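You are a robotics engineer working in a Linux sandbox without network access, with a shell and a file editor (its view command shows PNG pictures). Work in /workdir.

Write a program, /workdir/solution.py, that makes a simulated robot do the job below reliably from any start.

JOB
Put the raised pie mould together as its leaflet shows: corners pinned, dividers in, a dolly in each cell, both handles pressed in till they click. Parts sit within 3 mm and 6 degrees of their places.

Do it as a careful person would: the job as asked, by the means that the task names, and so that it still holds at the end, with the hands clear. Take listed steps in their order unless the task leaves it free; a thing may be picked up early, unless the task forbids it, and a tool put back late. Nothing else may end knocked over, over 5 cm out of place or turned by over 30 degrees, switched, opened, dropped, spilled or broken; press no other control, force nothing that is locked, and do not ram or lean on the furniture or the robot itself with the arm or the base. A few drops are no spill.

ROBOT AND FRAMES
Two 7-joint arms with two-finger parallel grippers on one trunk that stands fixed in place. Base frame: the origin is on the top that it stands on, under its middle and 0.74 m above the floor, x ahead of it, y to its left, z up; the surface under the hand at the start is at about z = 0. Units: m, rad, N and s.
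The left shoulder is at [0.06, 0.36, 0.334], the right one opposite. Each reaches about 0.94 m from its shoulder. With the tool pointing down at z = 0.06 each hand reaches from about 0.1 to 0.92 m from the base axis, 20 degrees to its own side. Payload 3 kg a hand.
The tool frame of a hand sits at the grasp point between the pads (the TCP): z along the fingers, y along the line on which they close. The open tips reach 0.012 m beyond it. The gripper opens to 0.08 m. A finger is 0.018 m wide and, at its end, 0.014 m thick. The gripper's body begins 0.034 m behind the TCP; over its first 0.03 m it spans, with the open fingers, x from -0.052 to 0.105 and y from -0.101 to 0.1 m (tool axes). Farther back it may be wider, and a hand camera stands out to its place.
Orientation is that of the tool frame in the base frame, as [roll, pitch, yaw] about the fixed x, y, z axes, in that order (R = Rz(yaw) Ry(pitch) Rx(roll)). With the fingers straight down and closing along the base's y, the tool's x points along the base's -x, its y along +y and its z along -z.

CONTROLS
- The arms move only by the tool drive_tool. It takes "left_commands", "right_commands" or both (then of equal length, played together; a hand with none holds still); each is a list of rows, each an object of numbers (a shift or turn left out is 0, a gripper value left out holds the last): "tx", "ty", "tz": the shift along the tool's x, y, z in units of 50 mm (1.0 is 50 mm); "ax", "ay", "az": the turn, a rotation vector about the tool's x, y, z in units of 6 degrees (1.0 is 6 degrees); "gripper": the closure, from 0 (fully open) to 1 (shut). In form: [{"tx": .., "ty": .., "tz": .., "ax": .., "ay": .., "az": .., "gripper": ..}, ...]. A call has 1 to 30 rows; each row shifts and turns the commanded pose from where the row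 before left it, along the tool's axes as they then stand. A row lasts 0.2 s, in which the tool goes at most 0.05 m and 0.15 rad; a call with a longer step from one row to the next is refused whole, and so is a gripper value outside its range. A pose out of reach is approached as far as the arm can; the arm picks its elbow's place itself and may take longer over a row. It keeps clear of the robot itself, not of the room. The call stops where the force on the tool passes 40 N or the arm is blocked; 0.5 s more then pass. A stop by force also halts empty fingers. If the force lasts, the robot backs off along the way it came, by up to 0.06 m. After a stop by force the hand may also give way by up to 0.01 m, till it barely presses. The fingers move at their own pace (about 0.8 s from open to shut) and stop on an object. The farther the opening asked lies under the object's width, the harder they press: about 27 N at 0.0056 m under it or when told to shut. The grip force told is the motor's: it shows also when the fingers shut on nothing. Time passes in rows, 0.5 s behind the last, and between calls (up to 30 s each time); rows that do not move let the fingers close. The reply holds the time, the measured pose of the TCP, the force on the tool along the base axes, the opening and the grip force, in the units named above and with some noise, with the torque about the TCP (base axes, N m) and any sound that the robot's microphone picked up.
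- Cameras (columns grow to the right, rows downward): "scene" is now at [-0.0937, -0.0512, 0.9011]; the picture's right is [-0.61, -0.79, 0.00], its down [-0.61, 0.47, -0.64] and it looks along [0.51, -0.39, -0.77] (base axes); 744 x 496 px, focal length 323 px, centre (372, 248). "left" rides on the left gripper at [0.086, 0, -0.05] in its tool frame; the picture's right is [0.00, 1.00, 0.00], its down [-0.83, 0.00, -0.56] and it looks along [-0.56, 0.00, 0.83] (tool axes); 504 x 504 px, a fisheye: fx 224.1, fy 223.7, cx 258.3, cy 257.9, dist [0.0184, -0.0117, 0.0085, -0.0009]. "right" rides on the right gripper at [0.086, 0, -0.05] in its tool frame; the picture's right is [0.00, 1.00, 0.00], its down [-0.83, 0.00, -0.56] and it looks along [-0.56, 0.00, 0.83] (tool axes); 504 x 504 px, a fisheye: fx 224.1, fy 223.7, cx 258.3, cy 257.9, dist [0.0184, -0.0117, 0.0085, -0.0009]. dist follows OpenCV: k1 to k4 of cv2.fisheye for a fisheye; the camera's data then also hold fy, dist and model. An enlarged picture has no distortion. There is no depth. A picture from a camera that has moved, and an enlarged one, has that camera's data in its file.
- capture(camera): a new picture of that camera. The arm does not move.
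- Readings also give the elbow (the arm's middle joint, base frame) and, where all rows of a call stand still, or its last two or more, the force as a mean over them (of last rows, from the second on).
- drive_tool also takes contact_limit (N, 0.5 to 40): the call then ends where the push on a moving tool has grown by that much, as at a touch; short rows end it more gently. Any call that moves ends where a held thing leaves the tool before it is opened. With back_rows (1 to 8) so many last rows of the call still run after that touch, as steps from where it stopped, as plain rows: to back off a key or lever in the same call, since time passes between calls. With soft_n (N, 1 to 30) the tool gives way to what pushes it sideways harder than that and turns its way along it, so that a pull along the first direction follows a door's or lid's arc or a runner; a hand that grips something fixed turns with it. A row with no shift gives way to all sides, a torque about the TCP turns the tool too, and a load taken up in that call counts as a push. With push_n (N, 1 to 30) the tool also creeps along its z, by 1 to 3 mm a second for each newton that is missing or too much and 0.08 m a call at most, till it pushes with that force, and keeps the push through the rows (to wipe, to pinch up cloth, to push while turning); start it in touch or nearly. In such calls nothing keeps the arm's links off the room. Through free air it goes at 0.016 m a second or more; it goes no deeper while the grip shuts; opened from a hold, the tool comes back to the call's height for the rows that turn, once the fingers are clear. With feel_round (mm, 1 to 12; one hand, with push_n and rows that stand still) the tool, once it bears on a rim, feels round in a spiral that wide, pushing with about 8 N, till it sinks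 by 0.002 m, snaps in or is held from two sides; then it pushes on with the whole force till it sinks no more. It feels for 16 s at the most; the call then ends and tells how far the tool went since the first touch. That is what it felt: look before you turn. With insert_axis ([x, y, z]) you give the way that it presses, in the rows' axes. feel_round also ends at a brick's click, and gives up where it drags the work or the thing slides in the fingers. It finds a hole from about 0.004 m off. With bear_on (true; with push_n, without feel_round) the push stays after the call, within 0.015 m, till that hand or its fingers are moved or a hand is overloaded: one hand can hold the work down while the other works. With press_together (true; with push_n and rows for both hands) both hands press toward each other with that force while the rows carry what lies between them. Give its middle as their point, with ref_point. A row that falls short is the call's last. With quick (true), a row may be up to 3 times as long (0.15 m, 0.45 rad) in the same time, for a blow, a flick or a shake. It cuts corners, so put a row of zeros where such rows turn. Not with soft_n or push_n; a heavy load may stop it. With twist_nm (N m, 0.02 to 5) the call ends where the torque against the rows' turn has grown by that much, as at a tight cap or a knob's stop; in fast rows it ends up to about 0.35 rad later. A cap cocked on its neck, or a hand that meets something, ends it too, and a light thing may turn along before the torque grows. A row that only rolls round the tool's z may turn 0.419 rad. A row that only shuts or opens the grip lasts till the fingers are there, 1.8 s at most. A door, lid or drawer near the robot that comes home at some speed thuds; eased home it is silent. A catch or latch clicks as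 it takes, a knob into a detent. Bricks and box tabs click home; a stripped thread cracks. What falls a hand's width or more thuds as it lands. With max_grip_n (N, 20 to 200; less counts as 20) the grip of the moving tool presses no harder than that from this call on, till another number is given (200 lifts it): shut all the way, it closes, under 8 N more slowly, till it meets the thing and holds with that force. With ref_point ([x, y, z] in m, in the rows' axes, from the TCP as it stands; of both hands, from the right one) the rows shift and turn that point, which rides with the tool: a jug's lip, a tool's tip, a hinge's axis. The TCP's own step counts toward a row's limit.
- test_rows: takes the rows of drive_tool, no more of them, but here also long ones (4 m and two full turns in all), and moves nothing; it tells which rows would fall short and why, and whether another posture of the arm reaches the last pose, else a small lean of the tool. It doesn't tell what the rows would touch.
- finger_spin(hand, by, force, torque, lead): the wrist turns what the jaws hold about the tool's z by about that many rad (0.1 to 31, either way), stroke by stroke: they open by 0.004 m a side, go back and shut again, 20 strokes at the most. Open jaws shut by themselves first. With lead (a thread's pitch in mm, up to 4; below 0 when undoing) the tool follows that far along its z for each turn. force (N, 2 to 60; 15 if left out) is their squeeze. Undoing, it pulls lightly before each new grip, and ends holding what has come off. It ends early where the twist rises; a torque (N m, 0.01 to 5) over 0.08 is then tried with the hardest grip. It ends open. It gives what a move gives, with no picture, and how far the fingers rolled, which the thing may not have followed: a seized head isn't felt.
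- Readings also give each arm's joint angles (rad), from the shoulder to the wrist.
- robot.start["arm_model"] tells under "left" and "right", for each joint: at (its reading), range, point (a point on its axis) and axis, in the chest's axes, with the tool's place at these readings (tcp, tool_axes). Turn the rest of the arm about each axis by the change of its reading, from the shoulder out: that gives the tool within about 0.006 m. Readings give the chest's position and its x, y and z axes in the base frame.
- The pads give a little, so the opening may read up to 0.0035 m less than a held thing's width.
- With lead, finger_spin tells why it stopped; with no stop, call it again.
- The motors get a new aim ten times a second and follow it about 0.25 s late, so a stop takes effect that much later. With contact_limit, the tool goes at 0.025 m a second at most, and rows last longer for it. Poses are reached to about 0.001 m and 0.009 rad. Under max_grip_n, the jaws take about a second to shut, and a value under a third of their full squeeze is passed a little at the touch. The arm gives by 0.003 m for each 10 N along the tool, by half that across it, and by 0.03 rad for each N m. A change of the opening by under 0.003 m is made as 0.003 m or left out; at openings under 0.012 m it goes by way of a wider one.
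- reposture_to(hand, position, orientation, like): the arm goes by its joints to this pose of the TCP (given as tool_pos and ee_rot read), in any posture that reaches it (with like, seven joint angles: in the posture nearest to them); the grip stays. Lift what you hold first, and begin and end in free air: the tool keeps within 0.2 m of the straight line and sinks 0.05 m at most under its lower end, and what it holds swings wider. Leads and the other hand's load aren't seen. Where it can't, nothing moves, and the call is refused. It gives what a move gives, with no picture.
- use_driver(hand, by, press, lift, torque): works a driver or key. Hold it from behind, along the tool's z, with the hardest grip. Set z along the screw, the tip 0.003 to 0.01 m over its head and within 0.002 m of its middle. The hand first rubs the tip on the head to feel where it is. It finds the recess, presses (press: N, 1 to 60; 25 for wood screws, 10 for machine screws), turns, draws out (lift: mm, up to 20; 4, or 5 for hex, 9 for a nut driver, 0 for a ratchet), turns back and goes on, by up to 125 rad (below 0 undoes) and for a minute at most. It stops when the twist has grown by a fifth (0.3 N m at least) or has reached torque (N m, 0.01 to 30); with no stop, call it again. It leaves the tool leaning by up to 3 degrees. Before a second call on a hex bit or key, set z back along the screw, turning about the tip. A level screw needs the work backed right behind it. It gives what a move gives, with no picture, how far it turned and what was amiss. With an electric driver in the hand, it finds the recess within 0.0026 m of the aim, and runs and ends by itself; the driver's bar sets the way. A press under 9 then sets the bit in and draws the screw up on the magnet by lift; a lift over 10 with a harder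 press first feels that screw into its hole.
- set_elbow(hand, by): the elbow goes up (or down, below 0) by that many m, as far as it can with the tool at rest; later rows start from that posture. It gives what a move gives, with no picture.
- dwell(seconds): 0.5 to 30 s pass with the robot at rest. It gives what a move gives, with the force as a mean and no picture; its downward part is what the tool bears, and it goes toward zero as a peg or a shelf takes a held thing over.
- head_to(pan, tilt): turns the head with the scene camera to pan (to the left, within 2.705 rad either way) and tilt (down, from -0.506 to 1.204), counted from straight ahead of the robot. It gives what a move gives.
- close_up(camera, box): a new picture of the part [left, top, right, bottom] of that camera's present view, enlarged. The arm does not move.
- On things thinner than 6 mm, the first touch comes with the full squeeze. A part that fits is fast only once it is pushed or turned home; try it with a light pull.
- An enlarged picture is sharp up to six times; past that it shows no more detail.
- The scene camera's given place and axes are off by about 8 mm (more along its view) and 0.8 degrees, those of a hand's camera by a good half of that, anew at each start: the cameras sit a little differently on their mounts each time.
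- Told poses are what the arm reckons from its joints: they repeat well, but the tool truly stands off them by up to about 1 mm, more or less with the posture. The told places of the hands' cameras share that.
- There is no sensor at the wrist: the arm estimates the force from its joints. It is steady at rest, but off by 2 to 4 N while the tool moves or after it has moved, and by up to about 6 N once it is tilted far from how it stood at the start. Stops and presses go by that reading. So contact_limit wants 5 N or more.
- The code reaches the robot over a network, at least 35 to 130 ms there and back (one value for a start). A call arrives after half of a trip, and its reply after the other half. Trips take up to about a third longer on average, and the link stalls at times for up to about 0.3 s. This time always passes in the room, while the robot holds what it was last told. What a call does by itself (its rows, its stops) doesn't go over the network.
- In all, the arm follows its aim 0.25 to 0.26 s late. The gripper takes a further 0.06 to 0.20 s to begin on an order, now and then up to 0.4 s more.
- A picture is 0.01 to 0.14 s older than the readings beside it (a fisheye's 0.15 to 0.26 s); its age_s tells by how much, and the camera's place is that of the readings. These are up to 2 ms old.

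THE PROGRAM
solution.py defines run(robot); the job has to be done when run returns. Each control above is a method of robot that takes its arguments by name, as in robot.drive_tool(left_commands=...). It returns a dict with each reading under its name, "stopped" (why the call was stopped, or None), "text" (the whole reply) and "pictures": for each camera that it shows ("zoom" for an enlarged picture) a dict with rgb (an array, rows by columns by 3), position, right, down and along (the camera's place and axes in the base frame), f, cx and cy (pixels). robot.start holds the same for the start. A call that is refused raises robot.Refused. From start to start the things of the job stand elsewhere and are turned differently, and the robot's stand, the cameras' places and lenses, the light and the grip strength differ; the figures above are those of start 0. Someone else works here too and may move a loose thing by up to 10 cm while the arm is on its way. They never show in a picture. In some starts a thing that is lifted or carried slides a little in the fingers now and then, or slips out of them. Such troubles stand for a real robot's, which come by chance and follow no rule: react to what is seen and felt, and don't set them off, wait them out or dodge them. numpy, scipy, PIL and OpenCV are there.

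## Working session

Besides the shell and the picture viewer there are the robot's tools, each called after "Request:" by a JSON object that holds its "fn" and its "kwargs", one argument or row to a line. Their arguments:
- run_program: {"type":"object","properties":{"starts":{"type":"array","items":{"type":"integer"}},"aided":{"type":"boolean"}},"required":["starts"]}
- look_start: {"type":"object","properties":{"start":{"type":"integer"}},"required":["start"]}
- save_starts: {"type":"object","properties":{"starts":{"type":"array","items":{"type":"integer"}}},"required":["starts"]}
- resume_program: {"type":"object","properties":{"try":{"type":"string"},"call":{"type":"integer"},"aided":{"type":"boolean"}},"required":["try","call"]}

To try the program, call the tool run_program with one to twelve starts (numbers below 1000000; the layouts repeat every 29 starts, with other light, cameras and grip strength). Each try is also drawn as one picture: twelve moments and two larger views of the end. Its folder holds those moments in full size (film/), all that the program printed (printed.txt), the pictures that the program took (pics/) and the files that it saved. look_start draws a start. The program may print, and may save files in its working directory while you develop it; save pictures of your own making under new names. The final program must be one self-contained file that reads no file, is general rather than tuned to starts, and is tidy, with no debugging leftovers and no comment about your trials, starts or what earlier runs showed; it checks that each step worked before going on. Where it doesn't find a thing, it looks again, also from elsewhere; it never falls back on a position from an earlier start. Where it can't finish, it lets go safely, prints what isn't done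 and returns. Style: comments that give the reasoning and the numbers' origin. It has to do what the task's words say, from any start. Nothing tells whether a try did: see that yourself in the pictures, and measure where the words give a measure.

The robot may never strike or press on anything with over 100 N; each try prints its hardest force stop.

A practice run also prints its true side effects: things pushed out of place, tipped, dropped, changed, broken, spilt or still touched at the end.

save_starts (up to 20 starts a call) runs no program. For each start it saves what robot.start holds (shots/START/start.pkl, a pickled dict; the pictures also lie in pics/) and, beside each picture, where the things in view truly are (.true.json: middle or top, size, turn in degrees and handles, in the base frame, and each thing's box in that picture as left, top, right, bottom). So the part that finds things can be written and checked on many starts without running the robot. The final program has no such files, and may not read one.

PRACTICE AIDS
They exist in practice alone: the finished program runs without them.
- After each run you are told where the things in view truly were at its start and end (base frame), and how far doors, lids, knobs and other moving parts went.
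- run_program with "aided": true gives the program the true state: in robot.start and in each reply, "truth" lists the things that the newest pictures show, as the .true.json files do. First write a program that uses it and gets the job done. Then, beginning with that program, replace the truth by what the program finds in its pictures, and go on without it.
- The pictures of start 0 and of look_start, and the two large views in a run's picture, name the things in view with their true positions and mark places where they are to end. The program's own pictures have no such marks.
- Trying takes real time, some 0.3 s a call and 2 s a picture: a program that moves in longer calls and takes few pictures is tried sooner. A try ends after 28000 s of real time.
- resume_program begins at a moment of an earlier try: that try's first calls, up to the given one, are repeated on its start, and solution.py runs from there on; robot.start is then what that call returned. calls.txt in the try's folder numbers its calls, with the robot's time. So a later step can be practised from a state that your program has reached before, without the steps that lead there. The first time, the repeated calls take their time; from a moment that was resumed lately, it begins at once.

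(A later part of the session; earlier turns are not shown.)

```bash
cd /workdir && cat src/h_robot.py src/i_job.py; cat tools/ed.py tools/build.py tools/devhooks.py tools/lg.sh
```

```text
# ----------------------------------------------------------------------- arm's drive

def told_camera(picture):
    T = pose(picture["position"])
    u, _, v = np.linalg.svd(np.stack([picture[k] for k in ("right", "down", "along")], 1))
    T[:3, :3] = u @ v
    return T


class Arm(Linkage):
    """One arm with its gripper and its camera."""

    def __init__(self, robot, name):
        super().__init__(name)
        self.robot, self.clicks = robot, 0
        self.read(robot.start)
        self.aim = self.tool  # rows count from the pose last commanded, not from the one reached
        self.lens = View(robot.start["pictures"][name], None)
        self.told_mount = inv(self.tool) @ told_camera(self.lens.data)
        self.mount, self.calibrated = self.told_mount, False

    @property
    def pose(self):
        """Lets the hand be the holder of a thing."""
        return self.tool

    def read(self, reply):
        position, angles, self.q, self.gap, self.force = (
            np.array(reply[f"{self.name}_{key}"], float)
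            for key in ("tool_pos", "ee_rot", "joint angles", "finger_gap", "wrist_force"))
        self.tool = pose(position, Rotation.from_euler("xyz", angles).as_rotvec())
        self.clicks += bool(re.search("heard:.*(snap|click)", reply["text"]))
        note('HEARD', re.search("heard:.*", reply["text"])[0], reply['time']) if 'heard:' in reply['text'] else 0
        _state['time'] = reply['time']  #dev

    def call(self, control, aim, **arguments):
        """Make one move; True unless something stopped it."""
        reply = control(**arguments)
        self.read(reply)
        self.aim = self.tool if reply["stopped"] else aim
        note('FEEL', re.sub('(left|right)_.*|chest.*|head.*', '', reply['text']).replace('\n', ' '), self.force) if 'push_n' in arguments else 0
        note('STOP', reply['stopped'][:150], self.force, self.gap) if reply['stopped'] and 'as was asked' not in reply['stopped'] else 0
        return not reply["stopped"]

    def drive(self, rows, aim, **options):
        return self.call(self.robot.drive_tool, aim, **{f"{self.name}_commands": rows}, **options)

    def line(self, *poses, step=0.02, **options):
        """Go straight from pose to pose, by at most step metres a row; True unless stopped."""
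        rows = []
        for before, T in zip((self.aim, *poses), poses):
            change = inv(before) @ T
            shift, turn = change[:3, 3], turn_of(change)
            count = min(int(max(norm(shift) / step, norm(turn) / 0.1)) + 1, 30 // len(poses))
            for i in range(count):
                row = np.r_[shift @ pose(turn=turn * i / count)[:3, :3] / 0.05, turn / np.radians(6)]
                rows.append(dict(zip(("tx", "ty", "tz", "ax", "ay", "az"), (row / count).tolist())))
        return self.drive(rows, poses[-1], **options)

    def feel_in(self, force):
        """Press straight down and feel round by 3 mm for an opening."""
        self.drive([{"tz": 0.0}] * 2, None, push_n=force, feel_round=3,
                   insert_axis=(-self.tool[2, :3]).tolist())
        self.aim = self.tool

    def open_to(self, gap):
        self.drive([{"gripper": float(np.clip(1 - gap / 0.08, 0, 1))}], self.aim)

    def go(self, q, splits=3):
        """Go to a posture by the joints; a move that swings too wide for one call is halved."""
        T = self.chain(q)[8]
        angles = Rotation.from_matrix(T[:3, :3]).as_euler("xyz")
        try:
            free = self.call(self.robot.reposture_to, T, hand=self.name, position=T[:3, 3].tolist(),
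                             orientation=angles.tolist(), like=q.tolist())
        except self.robot.Refused as refusal:
            note('refused', str(refusal)[:30], self.q, q)
            if splits:
                self.go((self.q + q) / 2, splits - 1)
                return self.go(q, splits - 1)
            free = self.line(T)  # so short a piece is as good as straight
        if not free:
            raise Trouble("the arm was stopped on its way")
        note('off posture', self.q - q) if abs(self.q - q).max() > .12 else 0

    def look(self, at=None):
        """A picture of the hand camera: all of it, or enlarged round the given points."""
        if at is None:
            picture = self.robot.capture(camera=self.name)["pictures"][self.name]
        else:
            uv = self.lens.pixels(apply(inv(self.tool @ self.mount), at))
            # The palm fills the picture from row 430 down.
            low, high = np.clip(uv.min(0) - 15, 40, 350), np.clip(uv.max(0) + 15, 120, (464, 425))
            if max(high - low) > 330:  # an enlargement that wide is coarser than the fisheye
                return self.look()
            reply = self.robot.close_up(camera=self.name, box=np.r_[low, high].round().tolist())
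            picture = reply["pictures"]["zoom"]
        hand = [(shape, inv(self.mount) @ T) for shape, T in hand_shapes(self.gap)[:3]]
        view = View(picture, told_camera(picture) @ inv(self.told_mount) @ self.mount, hand)
        keep(self, view)
        return view

    def calibrate(self):
        """Find where the camera truly sits from its pictures of the hand; True if that worked."""
        views = []
        for gap in (0.08, 0.04):
            self.open_to(gap)
            views.append((self.look(), draw_hand_edges(self.gap)))
        fingers = apply(self.tool, np.array([(0, -0.03, 0.02), (0, 0.03, -0.03)]))
        views.append((self.look(fingers), views[-1][1]))
        mount = self.told_mount
        for spread in ((5, 5, 8, 8, 8, 8), (1, 1, 2, 8, 8, 8)):  # the task's figures, in mm and mrad
            fit = Fit([(view, edges, lambda x: inv(mount @ moved(x)), []) for view, edges in views],
                      np.array(spread) * 0.001)
            mount = mount @ moved(fit.x)
            note('calibrate', (fit.x * 1000).round(1), fit.support)
        if fit.support > SURE:
            self.mount, self.calibrated = mount, True
        return self.calibrated
# ------------------------------------------------------------------------------- job

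# How far a fit may stray: (x, y, z in mm, turns in mrad).
STEADY = (0.7, 0.7, 0.5, 2, 2, 5)
TWISTED = (1.5, 1, 2, 30, 70, 20)

TOUCH = 8  # N; the force reading wanders by up to 4 N in a move


class Job:
    def __init__(self, robot):
        self.arm, idle = Arm(robot, "right"), Arm(robot, "left")
        self.arm.other, idle.other = idle, self.arm
        self.scene = Scene()
        _state['scene'] = self.scene  #dev
        self.over = None     # the pose from which the hand last came down
        self.lost = None     # a part that is not where it should be
        self.bar = SURE      # support below which a thing counts as moved

    @property
    def held(self):
        return next(iter(self.scene.riders(self.arm)), None)

    # ---- getting about

    def room(self):
        load = (self.held.shape, self.held.local) if self.held else None
        return Room(self.scene, self.arm, self.arm.gap, self.held, load)

    def travel(self, q):
        self.over = None
        for posture in Route(self.room(), self.arm.q, q).find():
            self.arm.go(posture)
        self.over = self.arm.aim

    def visit(self, poses):
        """Go to the handiest of some poses of the tool; False if the arm reaches none."""
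        room = self.room()
        q = np.vstack([self.arm.postures(T) for T in poses])
        if len(q):
            cost = strain(room, q) + 0.2 * norm(q - self.arm.q) + abs(q[:, 2])
            cost[room.for_hand(self.arm.chain(q)[:, 8]) < 0.02] = np.inf
            if np.isfinite(cost.min()):
                self.travel(q[cost.argmin()])
                return True
        return False

    def approach(self, T):
        """Go down to T: quickly above the tallest things, then feeling the way."""
        arm = self.arm
        quick = backed(T, max(0.108 - self.room().hand.lowest(T[None])[0], 0.004))
        free = quick[2, 3] > arm.aim[2, 3] - 0.015 or arm.line(quick)
        if not (free and arm.line(T, contact_limit=TOUCH)):
            raise Trouble("the hand met something on its way down")
        if apart(arm.tool, T) > 0.004:
            raise Trouble("the arm fell short")

    def lower(self, T, point, close):
        """Go down to T so that a point of the tool ends close to its line; False at a touch.

        The joints' friction leaves a miss that hardly changes while the way stays the same.
        So the hand steps aside first, and always arrives from above.
        """
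        arm, aim = self.arm, T
        for _ in range(4):
            lag = (apply(arm.aim, point) - apply(arm.tool, point))[:2]
            aim = flat(*0.6 * (lag - (aim - T)[:2, 3])) @ aim
            above = backed(aim, max(apart(arm.aim, aim), 0.006))
            if not arm.line(above, aim, contact_limit=TOUCH):
                return False
            miss = apply(T, point) - apply(arm.tool, point)
            note('      miss', (miss * 1000).round(1), 'lag', (lag * 1000).round(1), (turn_of(inv(T) @ arm.tool) * 1000).round(), arm.force)
            if norm(miss) > 0.005:
                raise Trouble("the arm fell short")
            if norm(miss[:2]) < close:
                break
        return True

    def rise(self):
        """Go back up to the height from which the hand came."""
        arm = self.arm
        if self.over is not None and self.over[2, 3] > arm.aim[2, 3] + 0.002:
            steep = (backed(arm.aim, 1) - arm.aim)[2, 3]
            if not arm.line(backed(arm.aim, (self.over - arm.aim)[2, 3] / steep)):
                self.feel_grip()
                raise Trouble("the hand was stopped on its way up")

    # ---- looking

    def overview(self, again):
        """Whole pictures from above the table; the second time from other sides."""
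        views = []
        for y in (-0.42, -0.18, 0.08) if not again else (0.0, -0.3, -0.46, -0.7):
            views += self.picture_from_above(y, again)
        return views

    def picture_from_above(self, y, again=False):
        # 0.34 m up the hand is above the leaflets, and the camera sees the table's whole depth.
        poses = [flat(0.42, y, 0.34) @ hand_down(PI, 0.3)]
        if again:
            poses = [flat(x, y, 0.28) @ hand_down(yaw, 0.4)
                     for x in (0.3, 0.38) for yaw in (-PI / 2, 0, PI / 2)]
        ready = self.visit(poses) and (self.arm.calibrated or self.arm.calibrate())
        return [self.arm.look()] if ready else []

    def survey(self):
        """Find whatever is not known yet, or no longer where it was."""
        scene, views = self.scene, []
        for again in (False, True):
            views += self.overview(again)
            if not views:
                continue
            if scene.side is UNSEEN:
                scene.side = TopView(views).table_side() or UNSEEN
            if scene.side is not UNSEEN and scene.side < -0.73 and not again:
                views += self.picture_from_above(-0.6)
            missing = self.find_all(TopView(views, self.held))
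            if not missing and scene.side is not UNSEEN:
                return
        raise Trouble(f"the {missing or 'edge of the table'} is not to be seen")

    def find_all(self, top):
        """Bring the scene up to date from a top view; returns the name of what is missing."""
        scene = self.scene
        for thing in scene.things[:]:
            if not thing.holder and not thing.astray and thing is not self.lost:
                fit = scene.measure_on_table(thing, top.nearest(thing.pose))
                if fit.support > (SURE if thing.shape is not LEAFLET else 0):
                    thing.put(on_table(fit.pose), None)
                elif not scene.find(thing, top, True):
                    return thing.name
        while self.unseen:
            thing, kit = self.unseen[0]
            group = [thing] + [Thing(kind.name, kind.shape, T, thing, kind) for kind, T in kit]
            scene.things += group
            if not scene.find(thing, top, False):
                del scene.things[-len(group):]
                if thing.shape is not LEAFLET or not scene.things:  # the other kit's may be far off
                    return thing.name
            elif thing.shape is LEAFLET:  # it leans on the back wall
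                scene.back = min(scene.back, thing.corners()[:, 0].max())
            elif thing is scene.rack:     # the last of this kit towards the other one
                scene.left = thing.corners()[:, 1].max() + 0.02
            del self.unseen[0]
        if self.lost and not self.seek(self.lost, top):
            return self.lost.name
        self.lost = None
        return None

    def seek(self, part, top):
        """Find a part that has left the fingers: in a slot, in its place or on the table."""
        scene = self.scene
        spots = [(scene.base, T) for T in scene.open_places(part.kind)]
        spots += [spot for spot in free_spots(scene, part) if spot[0]]
        fits, last = [], part.pose
        for holder, T in spots:
            part.put(holder.pose @ T, None)
            fits.append((scene.measure(part, top.nearest(part.pose), part.kind.play).support, holder, T))
        support, holder, T = max(fits, key=lambda row: row[0])
        if support > SURE:
            part.put(holder.pose @ T, holder)
            return True
        part.put(on_table(last), None)
        return part.kind is DOLLY and scene.find(part, top, True)

    def prepare(self):
        """Park the left arm, find the kit and measure where the hand's camera sits."""
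        arm, idle, scene = self.arm, self.arm.other, self.scene
        if abs(idle.q - REST).max() > 0.3:
            for q in np.r_[idle.q[0], -0.3, 0, 2.1, 0, 1.3, idle.q[6]], REST:  # draw in, then swing
                for posture in Route(Room(scene, idle, idle.gap), idle.q, q).find():
                    idle.go(posture)
        self.survey()

    def locate(self, thing):
        """Measure anew, from above, where a thing stands on the table; returns the picture."""
        view = self.arm.look(thing.corners())
        if not thing.astray:
            thing.put(on_table(thing.pose), None)
        fit = self.scene.measure_on_table(thing, [view])
        if fit.support < self.bar:  # what stands in it has some play
            fit = self.scene.measure_on_table(thing, [view], alone=True)
        if fit.support < self.bar:
            raise Trouble(f"the {thing.name} is not where it was")
        thing.put(fit.pose, None)
        return view

    def feel_grip(self):
        if self.held and self.arm.gap < 0.5 * self.held.width:
            raise Trouble(f"the {self.held.name} has slipped out of the fingers")

    def see_grip(self, view):
        """Measure how the held part sits in the fingers: as before, slid or twisted.

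        Seen edge-on or half hidden, a part fits the picture in many poses.  So the old pose
        is given up only where its edges are missing and another pose fits clearly better.
        """
        arm, part = self.arm, self.held
        self.feel_grip()
        part.put(arm.tool @ part.taken, arm)
        pads = flat(*arm.tool[:3, 3], np.arctan2(-arm.tool[0, 1], arm.tool[1, 1]))
        fit = functools.partial(self.scene.measure, part, [view], pivot=pads)
        roll = 14 if part.kind is PIN else 5  # flat pads align all but a pin's short head
        best = fit((1.5, 0.6, 1.2, roll, 10, 6), starts=[np.eye(4)] * 4)
        slides = [flat(z=z * MM) for z in (13, 7, -6, -10, -13, -16, -20, -26)]
        others = fit((1.5, 0.6, 2.2, roll, 12, 6), starts=slides), fit(TWISTED, starts=[np.eye(4)] * 3)
        other = max(others, key=lambda f: f.support)
        if other.support > max(1.13 - best.doubt, SURE):
            best, part.taken = other, inv(arm.tool) @ other.pose
            note('   SLID', others.index(other))
        part.put(best.pose, arm)

    # ---- moving a part

    def grasp(self, plan):
        """Shut the fingers on a part."""
        arm, scene, part = self.arm, self.scene, plan.part
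        arm.open_to(plan.width + TAKE_PLAY)
        self.travel(plan.over_part)
        self.locate(part.holder or part)

        def grip():  # the pads set upright a part that leans in its slot
            return (part.pose if part.astray else upright(part.pose, plan.grip[2, 3])) @ plan.grip

        self.approach(backed(grip(), 0.028))
        view = arm.look(part.corners())
        fit = (scene.measure(part, [view], part.kind.play) if part.holder
               else scene.measure_on_table(part, [view]))
        if fit.support < self.bar - (0.15 if part.holder else 0.05):
            raise Trouble(f"the {part.name} is not under the fingers")
        slot = part.local
        part.put(fit.pose, part.holder)
        T, part.local = grip(), slot if part.holder else part.local
        if not self.lower(T, np.zeros(3), 0.0012):
            raise Trouble(f"the fingers met something at the {part.name}")
        arm.open_to(0)
        note('   gap', arm.gap, arm.force)
        if not -0.0035 < arm.gap - plan.width < 0.003 or arm.gap < 0.0015:
            raise Trouble(f"the fingers shut to {arm.gap / MM:.1f} mm on the {part.name}")
        return fit.pose

    def take(self, plan):
        arm, part = self.arm, plan.part
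        stood = self.grasp(plan)
        miss = inv(arm.tool) @ stood @ plan.grip
        # The pads draw the part into their middle plane; within that it stays as it stood.
        part.taken = pose(miss[:3, 3] * [1, 0, 1], turn_of(miss) * [0, 1, 0]) @ inv(plan.grip)
        part.put(arm.tool @ part.taken, arm)
        part.width, part.astray = plan.width, False
        if not arm.line(backed(arm.aim, 0.028), contact_limit=25):  # a pin stands 26 mm deep
            raise Trouble(f"the {part.name} did not come out freely")
        self.rise()
        self.feel_grip()

    def insert(self, plan):
        """Lower the held part into its place; True if it went all the way."""
        arm, scene, part, holder = self.arm, self.scene, plan.part, plan.holder

        def goal(above):
            return pose_of(holder) @ plan.place @ flat(z=above) @ inv(part.local)

        def height():
            self.feel_grip()
            return (part.pose - pose_of(holder) @ plan.place)[2, 3]

        def look_down(by):
            view = arm.look(np.vstack([part.corners(), part.corners() - [0, 0, by]]))
            self.see_grip(view)
            return view

        gates = part.kind.gates if holder else [0.008]
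        look_down(0.015)
        above = self.locate(holder) if holder else None
        self.approach(goal(gates[0] + 0.009))
        view = look_down(height())
        if holder:  # by its own edges: what stands in it has half a millimetre of play
            holder.put(scene.measure(holder, [above, view], STEADY, alone=True).pose, None)
        short = early(part.kind, inv(part.local))
        if all(self.lower(goal(gate + 0.003), part.local[:3, 3], 0.0007) for gate in gates):
            # The hand aims too deep, so that it is the seat that stops it, and slowly at the end.
            levels = [short] if short else np.array([4, 2, 0, -2, -4, -7]) * MM
            arm.line(*[raised(arm.aim, level - height()) for level in levels], contact_limit=TOUCH)
        if holder and height() > short + 0.0025:
            note('   binds', (inv(pose_of(holder) @ plan.place) @ part.pose)[:3, 3] * 1000, arm.force)
            arm.feel_in(12)
        note('   seat', (inv(pose_of(holder) @ plan.place) @ part.pose)[:3, 3] * 1000, arm.force)
        seated = -0.0045 < height() - short < 0.0035
        arm.line(arm.tool)
        note('   eased', (inv(pose_of(holder) @ plan.place) @ part.pose)[:3, 3] * 1000, arm.force)
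        return seated

    def press(self):
        """Push down by 2 mm (7 N) at a time till a handle clicks; a catch takes up to 25 N."""
        arm, before = self.arm, self.arm.clicks
        for _ in range(9):
            if arm.clicks > before or arm.force[2] > 30 or not arm.line(raised(arm.aim, -0.002)):
                break
            note('   press', arm.tool[2, 3], arm.force, arm.clicks)
        arm.line(arm.tool)
        return arm.clicks > before

    def let_go(self, width):
        self.arm.open_to(width + PUT_PLAY)
        if not self.arm.line(backed(self.arm.aim, 0.03), step=0.008):
            raise Trouble("the fingers caught on something")

    def put(self, plan):
        arm, scene, part = self.arm, self.scene, plan.part
        clicks, in_base = arm.clicks, plan.holder is scene.base
        for _ in range(3):
            self.travel(plan.over_place)
            if self.insert(plan) or arm.clicks > clicks:
                break
            arm.line(raised(arm.aim, 0.01), contact_limit=25)
            self.rise()
        else:
            raise Trouble(f"the {part.name} does not go into its place")
        part.home = not (part.kind is HANDLE and in_base) or arm.clicks > clicks or self.press()
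        short = early(part.kind, inv(part.local))
        part.put(pose_of(plan.holder) @ plan.place, plan.holder)
        self.let_go(plan.width)
        seen = False
        if not short:
            fit = scene.measure(part, [arm.look(part.corners())], part.kind.play)
            seen = fit.support > LIKELY and norm(fit.x[:3]) < 0.003 and norm(fit.x[3:]) < np.radians(6)
        if in_base and not (seen and part.home):
            if abs(self.press_on_top(part)) > 0.0025:
                self.lost = part
                raise Trouble(f"the {part.name} does not sit in its place")
        self.rise()

    def press_on_top(self, part):
        """Press a part down with the shut fingertips; returns how far too high it stands."""
        arm = self.arm
        arm.open_to(0)
        edges = apply(arm.aim, np.array([(-8.9, 0, 10.3), (8.9, 0, 10.3)]) * MM)
        top = apply(part.pose, part.shape.bounds()[1] * [0, 0, 1])
        T = pose(top - edges[edges[:, 2].argmin()]) @ arm.aim
        arm.line(raised(T, (arm.aim - T)[2, 3]), raised(T, -0.005), contact_limit=TOUCH)
        part.home = part.home or self.press()
        note('   patted', (arm.tool - T)[2, 3], arm.force)
        return (arm.tool - T)[2, 3]

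    def tow(self, plan):
        """Drag the base by a part that stands in it."""
        arm, base = self.arm, self.scene.base
        self.grasp(plan)
        start, end = on_table(base.pose), inv(base.pose) @ plan.place
        held = inv(start) @ arm.aim
        path = tow_path(start, np.r_[end[:2, 3], 0, yaw_of(end)])
        free = arm.line(*[T @ held for T in path], contact_limit=20)
        note('   towed', arm.force, arm.gap, arm.tool[:3, 3] - arm.aim[:3, 3])
        arm.line(arm.tool)
        base.put(on_table(arm.tool @ inv(held)), None)
        self.let_go(plan.width)
        self.rise()
        self.locate(base)
        if not free:
            raise Trouble("the base did not slide freely")

    # ---- the whole

    def recover(self, trouble):
        """Get the hand clear after a step that went wrong, and look at the table anew."""
        print(f"Starting a step again: {trouble}.")
        note('TROUBLE', trouble)
        arm, part = self.arm, self.held
        arm.line(arm.aim)
        if part and arm.gap < 0.5 * part.width:
            part.put(part.pose, None)
            self.lost = part
        elif not part:
            arm.open_to(arm.gap + PUT_PLAY)
        self.rise()
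        self.survey()

    def persist(self, step):
        """Do a step; after trouble look again and repeat it, with less trust in the first look."""
        self.bar = SURE
        for attempt in range(5):
            try:
                if attempt:
                    self.recover(trouble)
                return step()
            except (Trouble, self.arm.robot.Refused) as error:
                trouble, self.bar = error, max(self.bar - 0.06, 0.3)
        raise Trouble(trouble)

    def move_part(self, kind):
        if not self.scene.loose(kind):
            return None
        plan = plan_next(self.scene, self.arm, kind)
        if not plan:
            raise Trouble(f"the hand has no way to move a {kind.name}")
        note('MOVE', kind.name, plan.holder and plan.holder.name, plan.place[:2, 3], 'cost %.1f lean %.2f' % (plan.cost, np.arcsin(plan.grip[2, 0])), plan.over_part.round(1), plan.over_place.round(1), 't', _state['time'])
        if not self.held:
            self.take(plan)
        self.put(plan)
        return plan.part

    def make_room(self, part):
        plan = plan_tow(self.scene, self.arm, part)
        if plan:
            self.tow(plan)

    def assemble(self):
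        scene = self.scene
        self.unseen = [(Thing("leaflet", LEAFLET, np.eye(4)), []) for _ in range(2)]
        self.unseen += [(scene.base, []), (scene.rack, IN_RACK), (scene.block, IN_BLOCK)]
        self.unseen += [(Thing(DOLLY.name, DOLLY.shape, np.eye(4), None, DOLLY), []) for _ in range(3)]
        self.persist(self.prepare)
        for kind in ORDER:
            while scene.loose(kind):
                part = self.persist(lambda: self.move_part(kind))
                if kind in (SHORT, LONG, HANDLE) and len(scene.loose(kind)) == 1 and part and part.holder is scene.base:
                    self.persist(lambda: self.make_room(part))
        self.picture_from_above(-0.3)


def run(robot):
    Job(robot).assemble()
def sub(f,*pairs):
    f='/workdir/src/'+f if '/' not in f else f
    s=open(f).read()
    for a,b in zip(pairs[::2],pairs[1::2]):
        assert s.count(a)==1,(f,a,s.count(a))
        s=s.replace(a,b)
    open(f,'w').write(s)
def between(f,a,b,new):
    f='/workdir/src/'+f;s=open(f).read();assert s.count(a)==1,(a,s.count(a));i=s.index(a);j=s.index(b,i) if b else len(s)
    open(f,'w').write(s[:i]+new+s[j:])
"""build.py dev|final [extra.py]: concatenates src/*.py into solution.py"""
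import sys,glob,re
mode=sys.argv[1]
s=''.join(open(f).read().strip('\n')+'\n\n\n' for f in sorted(glob.glob('/workdir/src/*.py'))).rstrip('\n')+'\n'
if mode=='final':
    s='\n'.join(l for l in s.split('\n') if not re.match(r'\s*(note|keep)\(',l) and not l.endswith('#dev'))
else:
    s+='\n\n'+open('/workdir/tools/devhooks.py').read()
    for f in sys.argv[2:]: s+='\n\n'+open(f).read()
compile(s,'solution.py','exec')
open('/workdir/solution.py','w').write(s)
import pickle,time,traceback
np.set_printoptions(precision=3,suppress=True,linewidth=250)
_log=[];_shots=[];_state={}
def note(*a):
    with open('log.txt','a') as f: print('[%d]'%len(_shots),*a,file=f)
def keep(arm,view):
    sc=_state.get('scene')
    _shots.append(dict(data={k:v for k,v in view.data.items() if k!='rgb'},png=cv2.imencode('.png',view.rgb)[1],camera=view.camera,mount=arm.mount,told_mount=arm.told_mount,gap=arm.gap,q=arm.q,tool=arm.tool,
        things=[(t.name,t.pose,t.holder.name if t.holder else None) for t in sc.things] if sc else [],room=(sc.side,getattr(sc,'back',None),getattr(sc,'left',None)) if sc else None))
def hook(*a): pass
def save(): pickle.dump(_shots,open('shots.pkl','wb'))
if 'run' in globals():
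    _run=run
    def run(robot):
        t=time.process_time()
        try: _run(robot)
        except Exception: print(traceback.format_exc()[-150:]);note(traceback.format_exc())
        note('cpu',time.process_time()-t);save()
#!/bin/bash
# lg.sh RUN from to
f=$(ls -d /workdir/runs/*$1 | tail -1)/log.txt
grep -v "score\|route\|leaflet" $f | awk -v a=$2 -v b=$3 '{n=substr($1,2)+0} n>=a&&n<=b' | sed 's/  */ /g' | cut -c1-${4:-150}
```

```bash
cd /workdir && cat tools/dev.py tools/mock.py tools/sv.py tools/st.py exp/r1.py; tail -12 /tmp/p4.txt | cut -c1-260; ls runs
```

```text
import pickle,sys,time
import glob
note=print
for f in sorted(glob.glob('/workdir/src/*.py')): exec(compile(open(f).read(),f,'exec'))
np.set_printoptions(precision=3,suppress=True,linewidth=200)
def told(p):
    T=np.eye(4);R=np.stack([p['right'],p['down'],p['along']],1);u,_,v=np.linalg.svd(R);T[:3,:3]=u@v;T[:3,3]=p['position'];return T
def tool(r,h):
    T=np.eye(4);T[:3,:3]=Rotation.from_euler('xyz',r[h+'_ee_rot']).as_matrix();T[:3,3]=r[h+'_tool_pos'];return T
def six(x): return pose(x[:3],x[3:6])
def draw(view,items,sc=2,txt=''):
    im=cv2.resize((255*(view.rgb/255.)**.75).astype(np.uint8),None,fx=sc,fy=sc,interpolation=cv2.INTER_CUBIC)
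    for k,(shape,T,scr) in enumerate(items):
        for u in seen_edges(view,shape,T,scr)[1]:
            x,y=np.rint((u+.5)*sc-.5).astype(int); im[y,x]=[(0,255,0),(255,0,255),(0,255,255),(255,255,0)][k%4]
    cv2.putText(im,txt,(3,14),0,.45,(255,255,0))
    return im
def sheet(ims,cols,f='/workdir/view/a.png'):
    h=max(i.shape[0] for i in ims);w=max(i.shape[1] for i in ims)
    ims=[np.pad(i,((0,h-i.shape[0]),(0,w-i.shape[1]),(0,0))) for i in ims]
    while len(ims)%cols: ims.append(ims[0]*0)
    cv2.imwrite(f,np.vstack([np.hstack(ims[i:i+cols]) for i in range(0,len(ims),cols)])[...,::-1])
def dimfit(make,dims,sig,sights,spread,x0=None,its=(4,3,2,1.5,1,1)):
    "sights: (view, place(x), screens); joint fit of dims (dict, mm) and x"
    keys=list(sig);x=np.zeros(len(spread)) if x0 is None else x0.copy();d0=dict(dims);dims=dict(dims)
    for gate in its:
        sh=make(**dims);alt=[make(**{**dims,k:dims[k]+1e-4}) for k in keys];A=[];r=[];w=[]
        for view,place,scr in sights:
            T=place(x);eye=inv(T)[:3,3];con=lambda s:s.points+s.radius[:,None]*unit(np.cross(s.along,s.points-eye))
            P,uv,run=seen_edges(view,sh,T,scr)
            if not len(P): continue
            from scipy.spatial import cKDTree
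            idx=cKDTree(con(sh)).query(P)[1];n=run[:,::-1]*[-1,1]
            J=[((view.pixels(apply(place(x+d),P))-uv)*n).sum(1)/1e-6 for d in 1e-6*np.eye(len(x))]+[((view.pixels(apply(T,con(s)[idx]))-uv)*n).sum(1)/1e-4 if len(s.points)==len(sh.points) else 0*idx for s in alt]
            c=edge_strength(view,uv,run,np.full(len(P),10.),81);l,m,rr=c[:,:-2],c[:,1:-1],c[:,2:]
            wh=(np.arange(1,80)-40+np.clip((rr-l)/np.maximum(2*(2*m-l-rr),1e-9),-1,1))/4
            near=((m>l)&(m>=rr))*m*m/(m*m+.035**2)*np.exp(-.5*(wh/gate)**2);k=near.argmax(1);i=np.arange(len(P))
            A.append(np.stack(J,1));r.append(wh[i,k]);w.append(near[i,k])
        A,r,w=map(np.concatenate,(A,r,w));pr=np.r_[spread,[sig[k] for k in keys]]**-2.
        H=(A.T*w)@A+np.diag(pr);s=np.linalg.solve(H,(A.T*w)@r-pr*np.r_[x,[dims[k]-d0[k] for k in keys]])
        x+=s[:len(x)]
        for k,v in zip(keys,s[len(x):]): dims[k]+=v
    print('support %.2f rms %.2f'%(w.mean(),np.sqrt((w*r*r).sum()/w.sum())),' '.join('%s=%.2f(%.2f)'%(k,dims[k],e) for k,e in zip(keys,np.sqrt(np.diag(np.linalg.inv(H)))[len(x):])))
    return dims,x
sys.path.insert(0,'/workdir/tools')
from plot import truth
def tpose(t): return flat(*t['centre'][:2],t['foot_top_z'][0],np.radians(t['yaw']))
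def calview(p,run):
    M,Mn=pickle.load(open('/workdir/exp/mount.pkl','rb'))[run,p['hand']];return View(p,told(p)@inv(Mn)@M)
keep=lambda *a:None
SH={'leaflet':LEAFLET,'base':BASE,'rack':RACK,'block':BLOCK,**{k.name:k.shape for k in ORDER}};KD={k.name:k for k in ORDER}
def shots(run):
    return pickle.load(open(sorted(glob.glob(f'/workdir/runs/*{run}/shots.pkl'))[-1],'rb'))
def sview(s):
    return View({**s['data'],'rgb':cv2.imdecode(s['png'],1)},s['camera'],[(sh,inv(s['mount'])@T) for sh,T in hand_shapes(s['gap'])[:3]])
def sscene(s):
    sc=Scene();sc.things=[Thing(n,SH[n],T,None,KD.get(n)) for n,T,h in s['things']]
    for t,(n,T,h) in zip(sc.things,s['things']):
        t.held=h=='right'
        if h and h!='right': t.put(T,next(o for o in sc.things if o.name==h))
    if s['room']: sc.side,sc.back,sc.left=s['room']
    return sc
def overlay(v,sc,scale=1.5,txt=''):
    it=[(t.shape,inv(v.camera)@t.pose) for t in sc.things]
    return draw(v,[(*a,v.hand+[b for b in it if b is not a]) for a in it],scale,txt)
"""mock.py LAYOUT [event ...]: kinematic stand-in to catch errors. events: move:NAME:NPIC:dx:dy  drop:NTAKE:x:y:yaw:rest  slide:NTAKE"""
import os
exec(open('/workdir/exp/p4.py').read().split("if __name__")[0])
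_state={};_log=open(f'/tmp/mock{sys.argv[1]}.txt','w')
def note(*a): print(*a,file=_log,flush=True)
COL={'leaflet':(300,298,290),'base':(185,185,185),'rack':(170,120,75),'block':(170,120,75),'dolly':(175,125,80),'pin':(170,135,40),'handle':(35,35,35),'divider':(150,85,55)}
class Mock:
    class Refused(Exception): pass
    def __init__(s,n,ev):
        s.start=pickle.load(open(f'/workdir/shots/{n}/start.pkl','rb'));s.sc=true_scene(n);s.ev=[e.split(':') for e in ev]
        s.L={h:Linkage(h) for h in('left','right')};s.q={h:np.array(s.start[h+'_joint angles']) for h in s.L};s.gap=.08;s.held=None;s.t=0;s.f=0;s.npic=s.ntake=0;s.snapped=[]
        s.aim=s.pose;s.mount=inv(tool(s.start,'right'))@told(s.start['pictures']['right']);s.start.update(s.reply())
    pose=property(lambda s:s.L['right'].chain(s.q['right'])[8])
    def reply(s,stopped=None,text=''):
        s.t+=1;r=dict(stopped=stopped,text=text,time=s.t)
        for h in s.L:
            T=s.L[h].chain(s.q[h])[8];r.update({h+'_tool_pos':T[:3,3],h+'_ee_rot':Rotation.from_matrix(T[:3,:3]).as_euler('xyz'),h+'_joint angles':s.q[h],h+'_finger_gap':s.gap,h+'_wrist_force':[0,0,s.f]})
        return r
    def reposture_to(s,hand,position,orientation,like):
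        s.q[hand]=np.array(like);s.aim=s.pose
        for e in s.ev[:]:
            if e[0]=='slide' and int(e[1])==s.ntake and s.held: s.held.local=pose((.004,0,.005),(0,.15,0))@s.held.local;s.ev.remove(e)
            if e[0]=='drop' and int(e[1])==s.ntake and s.held:
                s.held.put(flat(*map(float,e[2:4]),0,float(e[4]))@s.held.kind.rests[int(e[5])],None);s.held=None;s.gap=0.;s.ev.remove(e);return s.reply('left the tool')
        return s.reply()
    def goto(s,T): s.q['right']=s.L['right'].follow(s.q['right'][None],T)[0]
    def drive_tool(s,right_commands,contact_limit=None,**k):
        assert 1<=len(right_commands)<=30;s.f=0
        for r in right_commands:
            v=np.array([r.get(k,0) for k in('tx','ty','tz','ax','ay','az')]);assert norm(v[:3])<=1 and norm(v[3:])*np.radians(6)<=.15,v
            s.aim=s.aim@pose(v[:3]*.05,v[3:]*np.radians(6));s.goto(s.aim);p=s.held
            if p and s.src is s.sc.base and abs(p.pose[2,3]-s.was[2,3])<.003: s.sc.base.put(on_table(p.pose@inv(s.was)),None)
            elif p:
                s.src=None;h,T=s.spot(p);d=T[2,3]-p.pose[2,3] if h else -apply(p.pose,p.shape.points)[:,2].min()-.003
                if d>0:
                    s.goto(raised(s.aim,d));s.f=3300*d
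                    if contact_limit and s.f>contact_limit: s.aim=s.pose;s.f=0;return s.reply('as was asked')
                    if p.kind is HANDLE and s.f>18 and p not in s.snapped: s.snapped.append(p);return s.reply(None,'heard: snap')
            if 'gripper' in r:
                g=(1-r['gripper'])*.08
                if p and g>s.gap:
                    h,T=s.spot(p);s.held=None;e=norm((p.pose-T)[:3,3])
                    if e>.0015: print('   released',p.name,'%.1f mm off'%(e*1000))
                    p.put(T,h)
                s.gap=g
                if g==0:
                    ys=np.linspace(-.04,.04,321);P=apply(s.pose,np.c_[0*ys,ys,0*ys+.003])
                    for t in s.sc.things:
                        Q=apply(inv(t.pose),P);m=np.any([(Q@pl[:,:3].T+pl[:,3]<0).all(1) for pl in t.shape.solids],0)
                        if t.kind and m.any() and abs(ys[m].mean())<.006:
                            s.held,s.src,s.was=t,t.holder,t.local;t.put(t.pose,s);t.local=flat(y=-ys[m].mean())@t.local;s.gap=np.ptp(ys[m]);s.ntake+=1
        return s.reply()
    def spot(s,p):
        c=[(s.sc.base,T) for T in p.kind.places]+[(h,T) for h,kit in((s.sc.rack,IN_RACK),(s.sc.block,IN_BLOCK)) for k,T in kit if k is p.kind]
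        for h,T in c:
            T=h.pose@T;n=2*PI/(p.kind.turns or 1000) if p.kind is not LONG else PI
            if norm((T-p.pose)[:2,3])<.006: return h,T@flat(yaw=n*round(yaw_of(inv(T)@p.pose)/n))
        return None,on_table(p.pose) if tilt_of(p.pose)<.2 else p.pose
    def rays(s,u,v):
        d=s.start['pictures']['right'];x,y=(u+.5-d['cx'])/d['f'],(v+.5-d['cy'])/d['fy'];r=np.hypot(x,y)+1e-9;a=r
        for _ in range(4): a=r/np.polyval([*d['dist'][::-1],1],a*a)
        return np.stack([x/r*np.sin(a),y/r*np.sin(a),np.cos(a)],-1)
    def shoot(s,C,D,pic):
        s.npic+=1
        for e in s.ev:
            if e[0]=='move' and int(e[2])==s.npic: t=max((t for t in s.sc.things if t.name==e[1] and not t.holder),key=lambda t:t.pose[1,3]);t.put(flat(*map(float,e[3:5]))@t.pose@flat(yaw=.2),None)
        D=(D.reshape(-1,3)@C[:3,:3].T).astype('f4');e=C[:3,3];z=np.where(D[:,2]<-.01,-e[2]/np.minimum(D[:,2],-.01),9);im=np.where((e[1]+z*D[:,1]<s.sc.side)[:,None],70.,np.full((len(D),3),125.))
        for sh,T,c in [(t.shape,t.pose,COL.get(t.name,(70,70,74))) for t in s.sc.things]+[(sh,s.pose@T,(45,45,45)) for sh,T in hand_shapes(s.gap)[:3]]:
            lo,hi=sh.bounds();m=apply(T,(lo+hi)/2)-e;I=np.flatnonzero(m@m-np.maximum(D@m,0)**2<norm(hi-lo)**2/4);d=D[I]@T[:3,:3];o=apply(inv(T),e)
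            for pl in sh.solids:
                rate=d@pl[:,:3].T+1e-9;t=-(pl[:,:3]@o+pl[:,3])/rate;en=np.where(rate<0,t,0);k=en.argmax(1);en=en.max(1);hit=(en<np.where(rate>0,t,9).min(1))&(en<z[I])&(en>0)
                z[I[hit]]=en[hit];im[I[hit]]=np.outer(.75+pl[k[hit],:3]@T[:3,:3].T@[.13,.05,.27],c)
                if sh in(BASE,RACK,BLOCK):
                    uv=np.rint((o+d[hit]*en[hit,None])[:,:2]*5000+750).astype(int);im[I[hit]]*=SLOT[sh][uv[:,1],uv[:,0],None]
        im=cv2.GaussianBlur(im.reshape(504,504,3),(0,0),.7)+RNG.normal(size=(504,504,3))
        return {**pic,'rgb':im.clip(0,255).astype(np.uint8),'position':C[:3,3],'right':C[:3,0],'down':C[:3,1],'along':C[:3,2]}
    def capture(s,camera): return {'pictures':{camera:s.shoot(s.pose@s.mount,s.rays(*np.meshgrid(*[np.arange(504.)]*2)),s.start['pictures']['right'])}}
    def close_up(s,camera,box):
        assert box[2]>box[0]+10 and box[3]>box[1]+10,box
        a=s.rays(np.mean(box[::2]),np.mean(box[1::2]));r=unit(np.cross([0,1,0],a));Q=np.eye(4);Q[:3,:3]=np.c_[r,np.cross(a,r),a];f=252/np.tan(max(box[2]-box[0],box[3]-box[1])/448)
        u,v=np.meshgrid(*[np.arange(504)-251.5]*2);return {'pictures':{'zoom':s.shoot(s.pose@s.mount@Q,unit(np.stack([u,v,f+0*u],-1)),dict(f=f,cx=252,cy=252))}}
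Arm.calibrate=lambda s:(s.open_to(.04),setattr(s,"calibrated",True))
SLOT={}
for sh in(BASE,RACK,BLOCK):
    m=np.zeros((1500,1500),np.uint8);P=sh.points[(abs(sh.points[:,:2])<sh.bounds()[1][:2]-.002).all(1),:2];uv=np.rint(P*5000+750).astype(np.int32);m[uv[:,1],uv[:,0]]=1
    lab=cv2.connectedComponents(cv2.dilate(m,np.ones((13,13))))[1][uv[:,1],uv[:,0]];SLOT[sh]=np.ones((1500,1500),'f4')
    for k in set(lab): cv2.fillConvexPoly(SLOT[sh],cv2.convexHull(uv[lab==k]),.4)
if __name__=='__main__':
    m=Mock(int(sys.argv[1]),sys.argv[2:]);t=time.time();run(m)
    print(sys.argv[1:],'on base',len(m.sc.riders(m.sc.base)),'snapped',len(m.snapped),'calls',m.t,'pics',m.npic,'%.0fs'%(time.time()-t))
# sv.py run cols scale idx... (negative scale: no overlay)
exec(open('/workdir/tools/dev.py').read())
S=shots(sys.argv[1]);sc=float(sys.argv[3]);idx=[]
for a in sys.argv[4:]:
    if ':' in a: x,y=a.split(':'); idx+=list(range(int(x),min(int(y),len(S))))
    else: idx.append(int(a))
sheet([overlay(sview(S[i]),sscene(S[i]) if sc>0 else Scene(),abs(sc),str(i)) for i in idx],int(sys.argv[2]))
# st.py runglob: insertion attempts per part
import re,glob,sys,numpy as np
for f in sorted(glob.glob('/workdir/runs/%s*/log.txt'%sys.argv[1])):
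    out=[]
    for blk in open(f).read().split(' MOVE ')[1:]:
        h=[float(x.split()[2]) for x in re.findall(r'seat \[(.*?)\]',blk)]
        out.append({'sh':'S','lo':'L','pi':'P','di':'V','do':'D','ha':'H'}[blk[:2]]+('' if ' base ' in blk[:20] else '*')+','.join('%d'%round(v) for v in h if v>1.5 or len(h)>1)+'b'*blk.count('binds')+'p'*blk.count('patted')+'!'*blk.count('TROUBLE'))
    print(f.split('/')[-2][4:],' '.join(out))
exec(open('/workdir/tools/dev.py').read())
L=Linkage('right');rows=[]
for f in sorted(glob.glob('/workdir/runs/01[689]_*/log.txt')):
    for l in open(f):
        if ' refused' in l:
            a,b=(np.array(x.split(),float) for x in re.findall(r'\[([^\]]*)\]',l)[1:3])
            Q=np.linspace(a,b,40);F=L.chain(Q);P=F[:,8,:3,3];d=unit(P[-1]-P[0]);t=np.clip((P-P[0])@d,0,norm(P[-1]-P[0]))
            B=L.balls(F);loc=(B-F[:,8,None,:3,3])@F[:,8,:3,:3]
            body=(Boxes.of(hand_shapes(0)[2:]).to_points(loc[:,:-9])-BALL_RADIUS[:-9]);W=(norm(B[:,-12:,None]-B[:,None,BALL_FRAME<=2])-BALL_RADIUS[-12:,None]-BALL_RADIUS[BALL_FRAME<=2]).min()
            rows.append((norm(P-P[0]-t[:,None]*d).max(),min(P[0,2],P[-1,2])-P[:,2].min(),abs(a-b).max(),body.min(),body.min(0).argmin(),W,f[14:27],a.round(1),b.round(1)))
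        if 'off posture' in l:
            d=np.array(re.findall(r'\[([^\]]*)\]',l)[1].split(),float)
            if abs(d[[1,3,4,5,6]]).max()>.1: print(f[14:27],l.strip())
print(len(rows),sum(r[0]>.19 or r[1]>.045 for r in rows))
un=[r for r in rows if not(r[0]>.19 or r[1]>.045)]
for r in sorted(un,key=lambda r:r[2])[:14]: print('dev %.2f sink %.3f dq %.1f body %.3f b%d wrist %.3f'%r[:6],*r[6:])
print(np.percentile([r[1] for r in un],[0,25,50,75,100]))
16  | 2 5 | 2 4 | 1 1 1 2 | 2 7 | 5 3 2 | 3 4 55s
17  | 2 T[-75.   0.]0.00(0) 5 | 2 2 | 1 1 2 3 | 2 6 | 2 2 2 | 3 R2 8 97s
18  | 1 T[-15.   0.]0.00(0) 3 | 2 2 | 1 1 3 3 | 1 4 | 2 7 2 | 4 R2 8 80s
19  | 2 R4 11 | 2 T[ 45. -30.]-0.00(2) 2 | 1 1 3 3 | 2 6 | 4 3 | 4 10 75s
20  | 4 5 | 10 T[ 30. -75.]-0.00(8) 5 | 2 3 3 4 | 2 3 | 3 3 4 | 3 R2 4 111s
21  | 2 12 | 3 T[ 60. -75.]0.00(2) 2 | 1 1 2 3 | 1 3 | 2 3 4 | 3 8 71s
22  | 1 1 | 0 2 | 1 1 2 2 | 1 0 | 3 5 R6 2 | 3 R3 2 42s
23  | 1 1 | 1 1 | 1 2 1 2 | 1 1 | 4 3 R8 1 | 5 R6 6 49s
24  | 4 T[-60.   0.]0.00(3) 5 | 3 T[-15.  60.]0.00(2) 3 | 1 2 2 3 | 3 6 | 6 2 8 | 4 R4 9 76s
25  | 2 5 | 4 3 | 1 1 3 3 | 2 7 | 2 2 3 | 3 R2 7 66s
26  | 1 1 | 1 2 | 2 1 2 2 | 2 1 | 2 6 R9 3 | 4 8 45s
27  | 2 5 | 1 2 | 1 1 3 3 | 2 8 | 1 2 5 | 3 10 43s
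003_start4
004_start5
005_start5
006_start5
007_start22
015_start34
015_start38
015_start41
015_start52
016_start37
016_start40
016_start42
016_start43
016_start46
016_start48
016_start49
016_start50
016_start53
016_start55
016_start67
016_start81
017_start28
018_start100
018_start101
018_start104
018_start106
018_start107
018_start108
018_start113
018_start87
018_start95
018_start96
019_start100
019_start104
019_start106
019_start107
019_start108
019_start113
019_start95
```

View /workdir/start0/pics/000_scene.png

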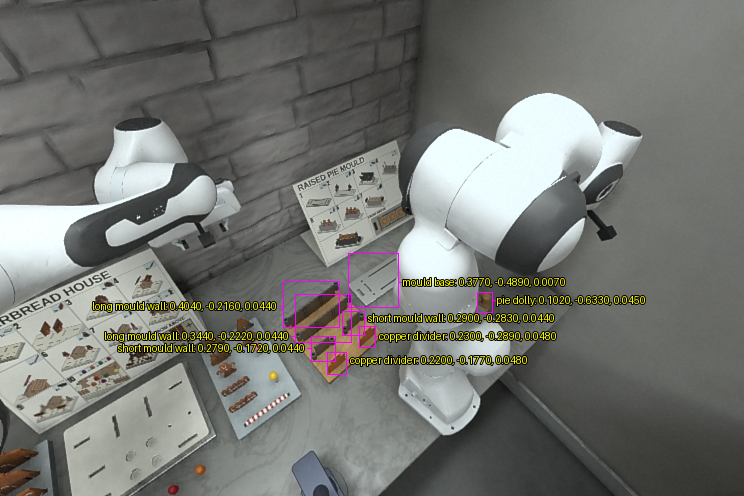

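```bash
cd /workdir && grep -H "left the tool\|slipped out\|thud" runs/01[5-9]*/log.txt | sed 's/  */ /g' | cut -c6-190 | head -50; ls runs/019_start106; cat runs/019_start106/printed.txt | head -20; head -c 1500 runs/019_start106/calls.txt
```

```text
015_start34/log.txt:[72] HEARD heard: thud 419.3
015_start34/log.txt:[72] STOP stopped in row 5 (right hand): the held thing left the tool; the commanded pose is now the measured one [ 0.5 0.3 -0.4] 0.0
016_start50/log.txt:[87] STOP stopped in row 5 (right hand): the held thing left the tool; the commanded pose is now the measured one [-1.5 0.6 -1. ] 0.0
016_start50/log.txt:[87] TROUBLE the handle has slipped out of the fingers
018_start106/log.txt:[177] HEARD heard: thud 981.6
018_start106/log.txt:[177] STOP stopped (right hand): the held thing left the tool; the commanded pose is now the measured one [ 1. -0.3 3.9] 0.0
018_start96/log.txt:[96] STOP stopped (right hand): the held thing left the tool; the commanded pose is now the measured one [-0.7 0.8 -0.7] 0.0
019_start106/log.txt:[40] HEARD heard: thud 312.6
019_start106/log.txt:[45] STOP stopped in row 2 (right hand): the held thing left the tool; the commanded pose is now the measured one [0.1 1.4 2.7] 0.0
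019_start106/log.txt:[45] TROUBLE the pin has slipped out of the fingers
019_start106/log.txt:[119] STOP stopped in row 5 (right hand): the held thing left the tool; the commanded pose is now the measured one [-0.6 0.6 -2.1] 0.0
019_start106/log.txt:[119] TROUBLE the dolly has slipped out of the fingers
019_start106/log.txt:[143] HEARD heard: thud 1061.2
019_start106/log.txt:[143] STOP stopped in row 6 (right hand): the held thing left the tool; the commanded pose is now the measured one [ 0.3 0.8 -0.3] 0.018
019_start106/log.txt:[143] TROUBLE the handle has slipped out of the fingers
019_start106/log.txt:[143] HEARD heard: thud 1062.0
019_start106/log.txt:[143] HEARD heard: thud 1065.1
019_start108/log.txt:[29] HEARD heard: thud 219.9
019_start95/log.txt:[24] STOP stopped (right hand): the held thing left the tool; the commanded pose is now the measured one [1. 0.3 1.4] 0.0
calls.txt
film
film.png
log.txt
pics
printed.txt
shots.pkl
solution.py
Starting a step again: the pin has slipped out of the fingers.
Starting a step again: the pin does not sit in its place.
Starting a step again: the pin does not sit in its place.
Starting a step again: the pin is not to be seen.
Starting a step again: the dolly has slipped out of the fingers.
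Starting a step again: the handle has slipped out of the fingers.
Starting a step again: the handle is not to be seen.
Starting a step again: the block is not to be seen.
Starting a step again: the handle is not to be seen.
lambda: self.move_part(kind))
  File "solution.py", line 1838, in persist
    raise Trouble(trouble)
<run_path>.Trouble: the handle is not to be seen

1 1.5 s reposture_to
2 4.0 s reposture_to
3 5.4 s reposture_to
4 6.2 s drive_tool
5 6.3 s capture
6 7.5 s drive_tool
7 7.6 s capture
8 7.7 s close_up
9 8.1 s capture
10 9.7 s reposture_to
11 9.7 s capture
12 11.6 s reposture_to
13 11.7 s capture
14 15.4 s reposture_to
15 15.5 s capture
16 36.6 s drive_tool
17 38.8 s reposture_to
18 38.9 s close_up
19 41.0 s drive_tool
20 42.7 s drive_tool
21 42.8 s close_up
22 44.9 s drive_tool
23 45.9 s drive_tool
24 47.6 s drive_tool
25 49.4 s drive_tool
26 52.0 s reposture_to
27 52.1 s close_up
28 53.7 s close_up
29 54.8 s drive_tool
30 58.8 s drive_tool
31 58.9 s close_up
32 61.5 s drive_tool
33 63.3 s drive_tool
34 64.1 s drive_tool
35 65.6 s drive_tool
36 67.0 s drive_tool
37 67.1 s close_up
38 69.1 s drive_tool
39 82.0 s drive_tool
40 85.2 s reposture_to
41 85.3 s close_up
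42 87.4 s drive_tool
43 89.1 s drive_tool
44 89.2 s close_up
45 91.3 s drive_tool
46 92.3 s drive_tool
47 94.0 s drive_tool
48 95.8 s drive_tool
49 97.8 s reposture_to
50 97.9 s close_up
51 99.4 s close_up
52 101.0 s drive_tool
53 104.9 s drive_tool
54 105.0 s close_up
55 107.7 s drive_tool
56 109.5 s drive_tool
57 110.3 s drive_tool
58 111.3 s drive_tool
59 112.7 s drive_tool
60 112.8 s close_up
61 114.8 s drive_tool
62 117.8 s drive_tool
63 121.5 s reposture_to
64 123.5 s reposture_to
65 123.6 s close_up
66 126.2 s drive_tool
67 126.3 s close_up
68 128.4 s drive_tool
69 129.9 s drive_tool
70 131.6 s drive_tool
71 132.6 s drive_tool
72 136.2 s reposture_to
73 140.9 
```

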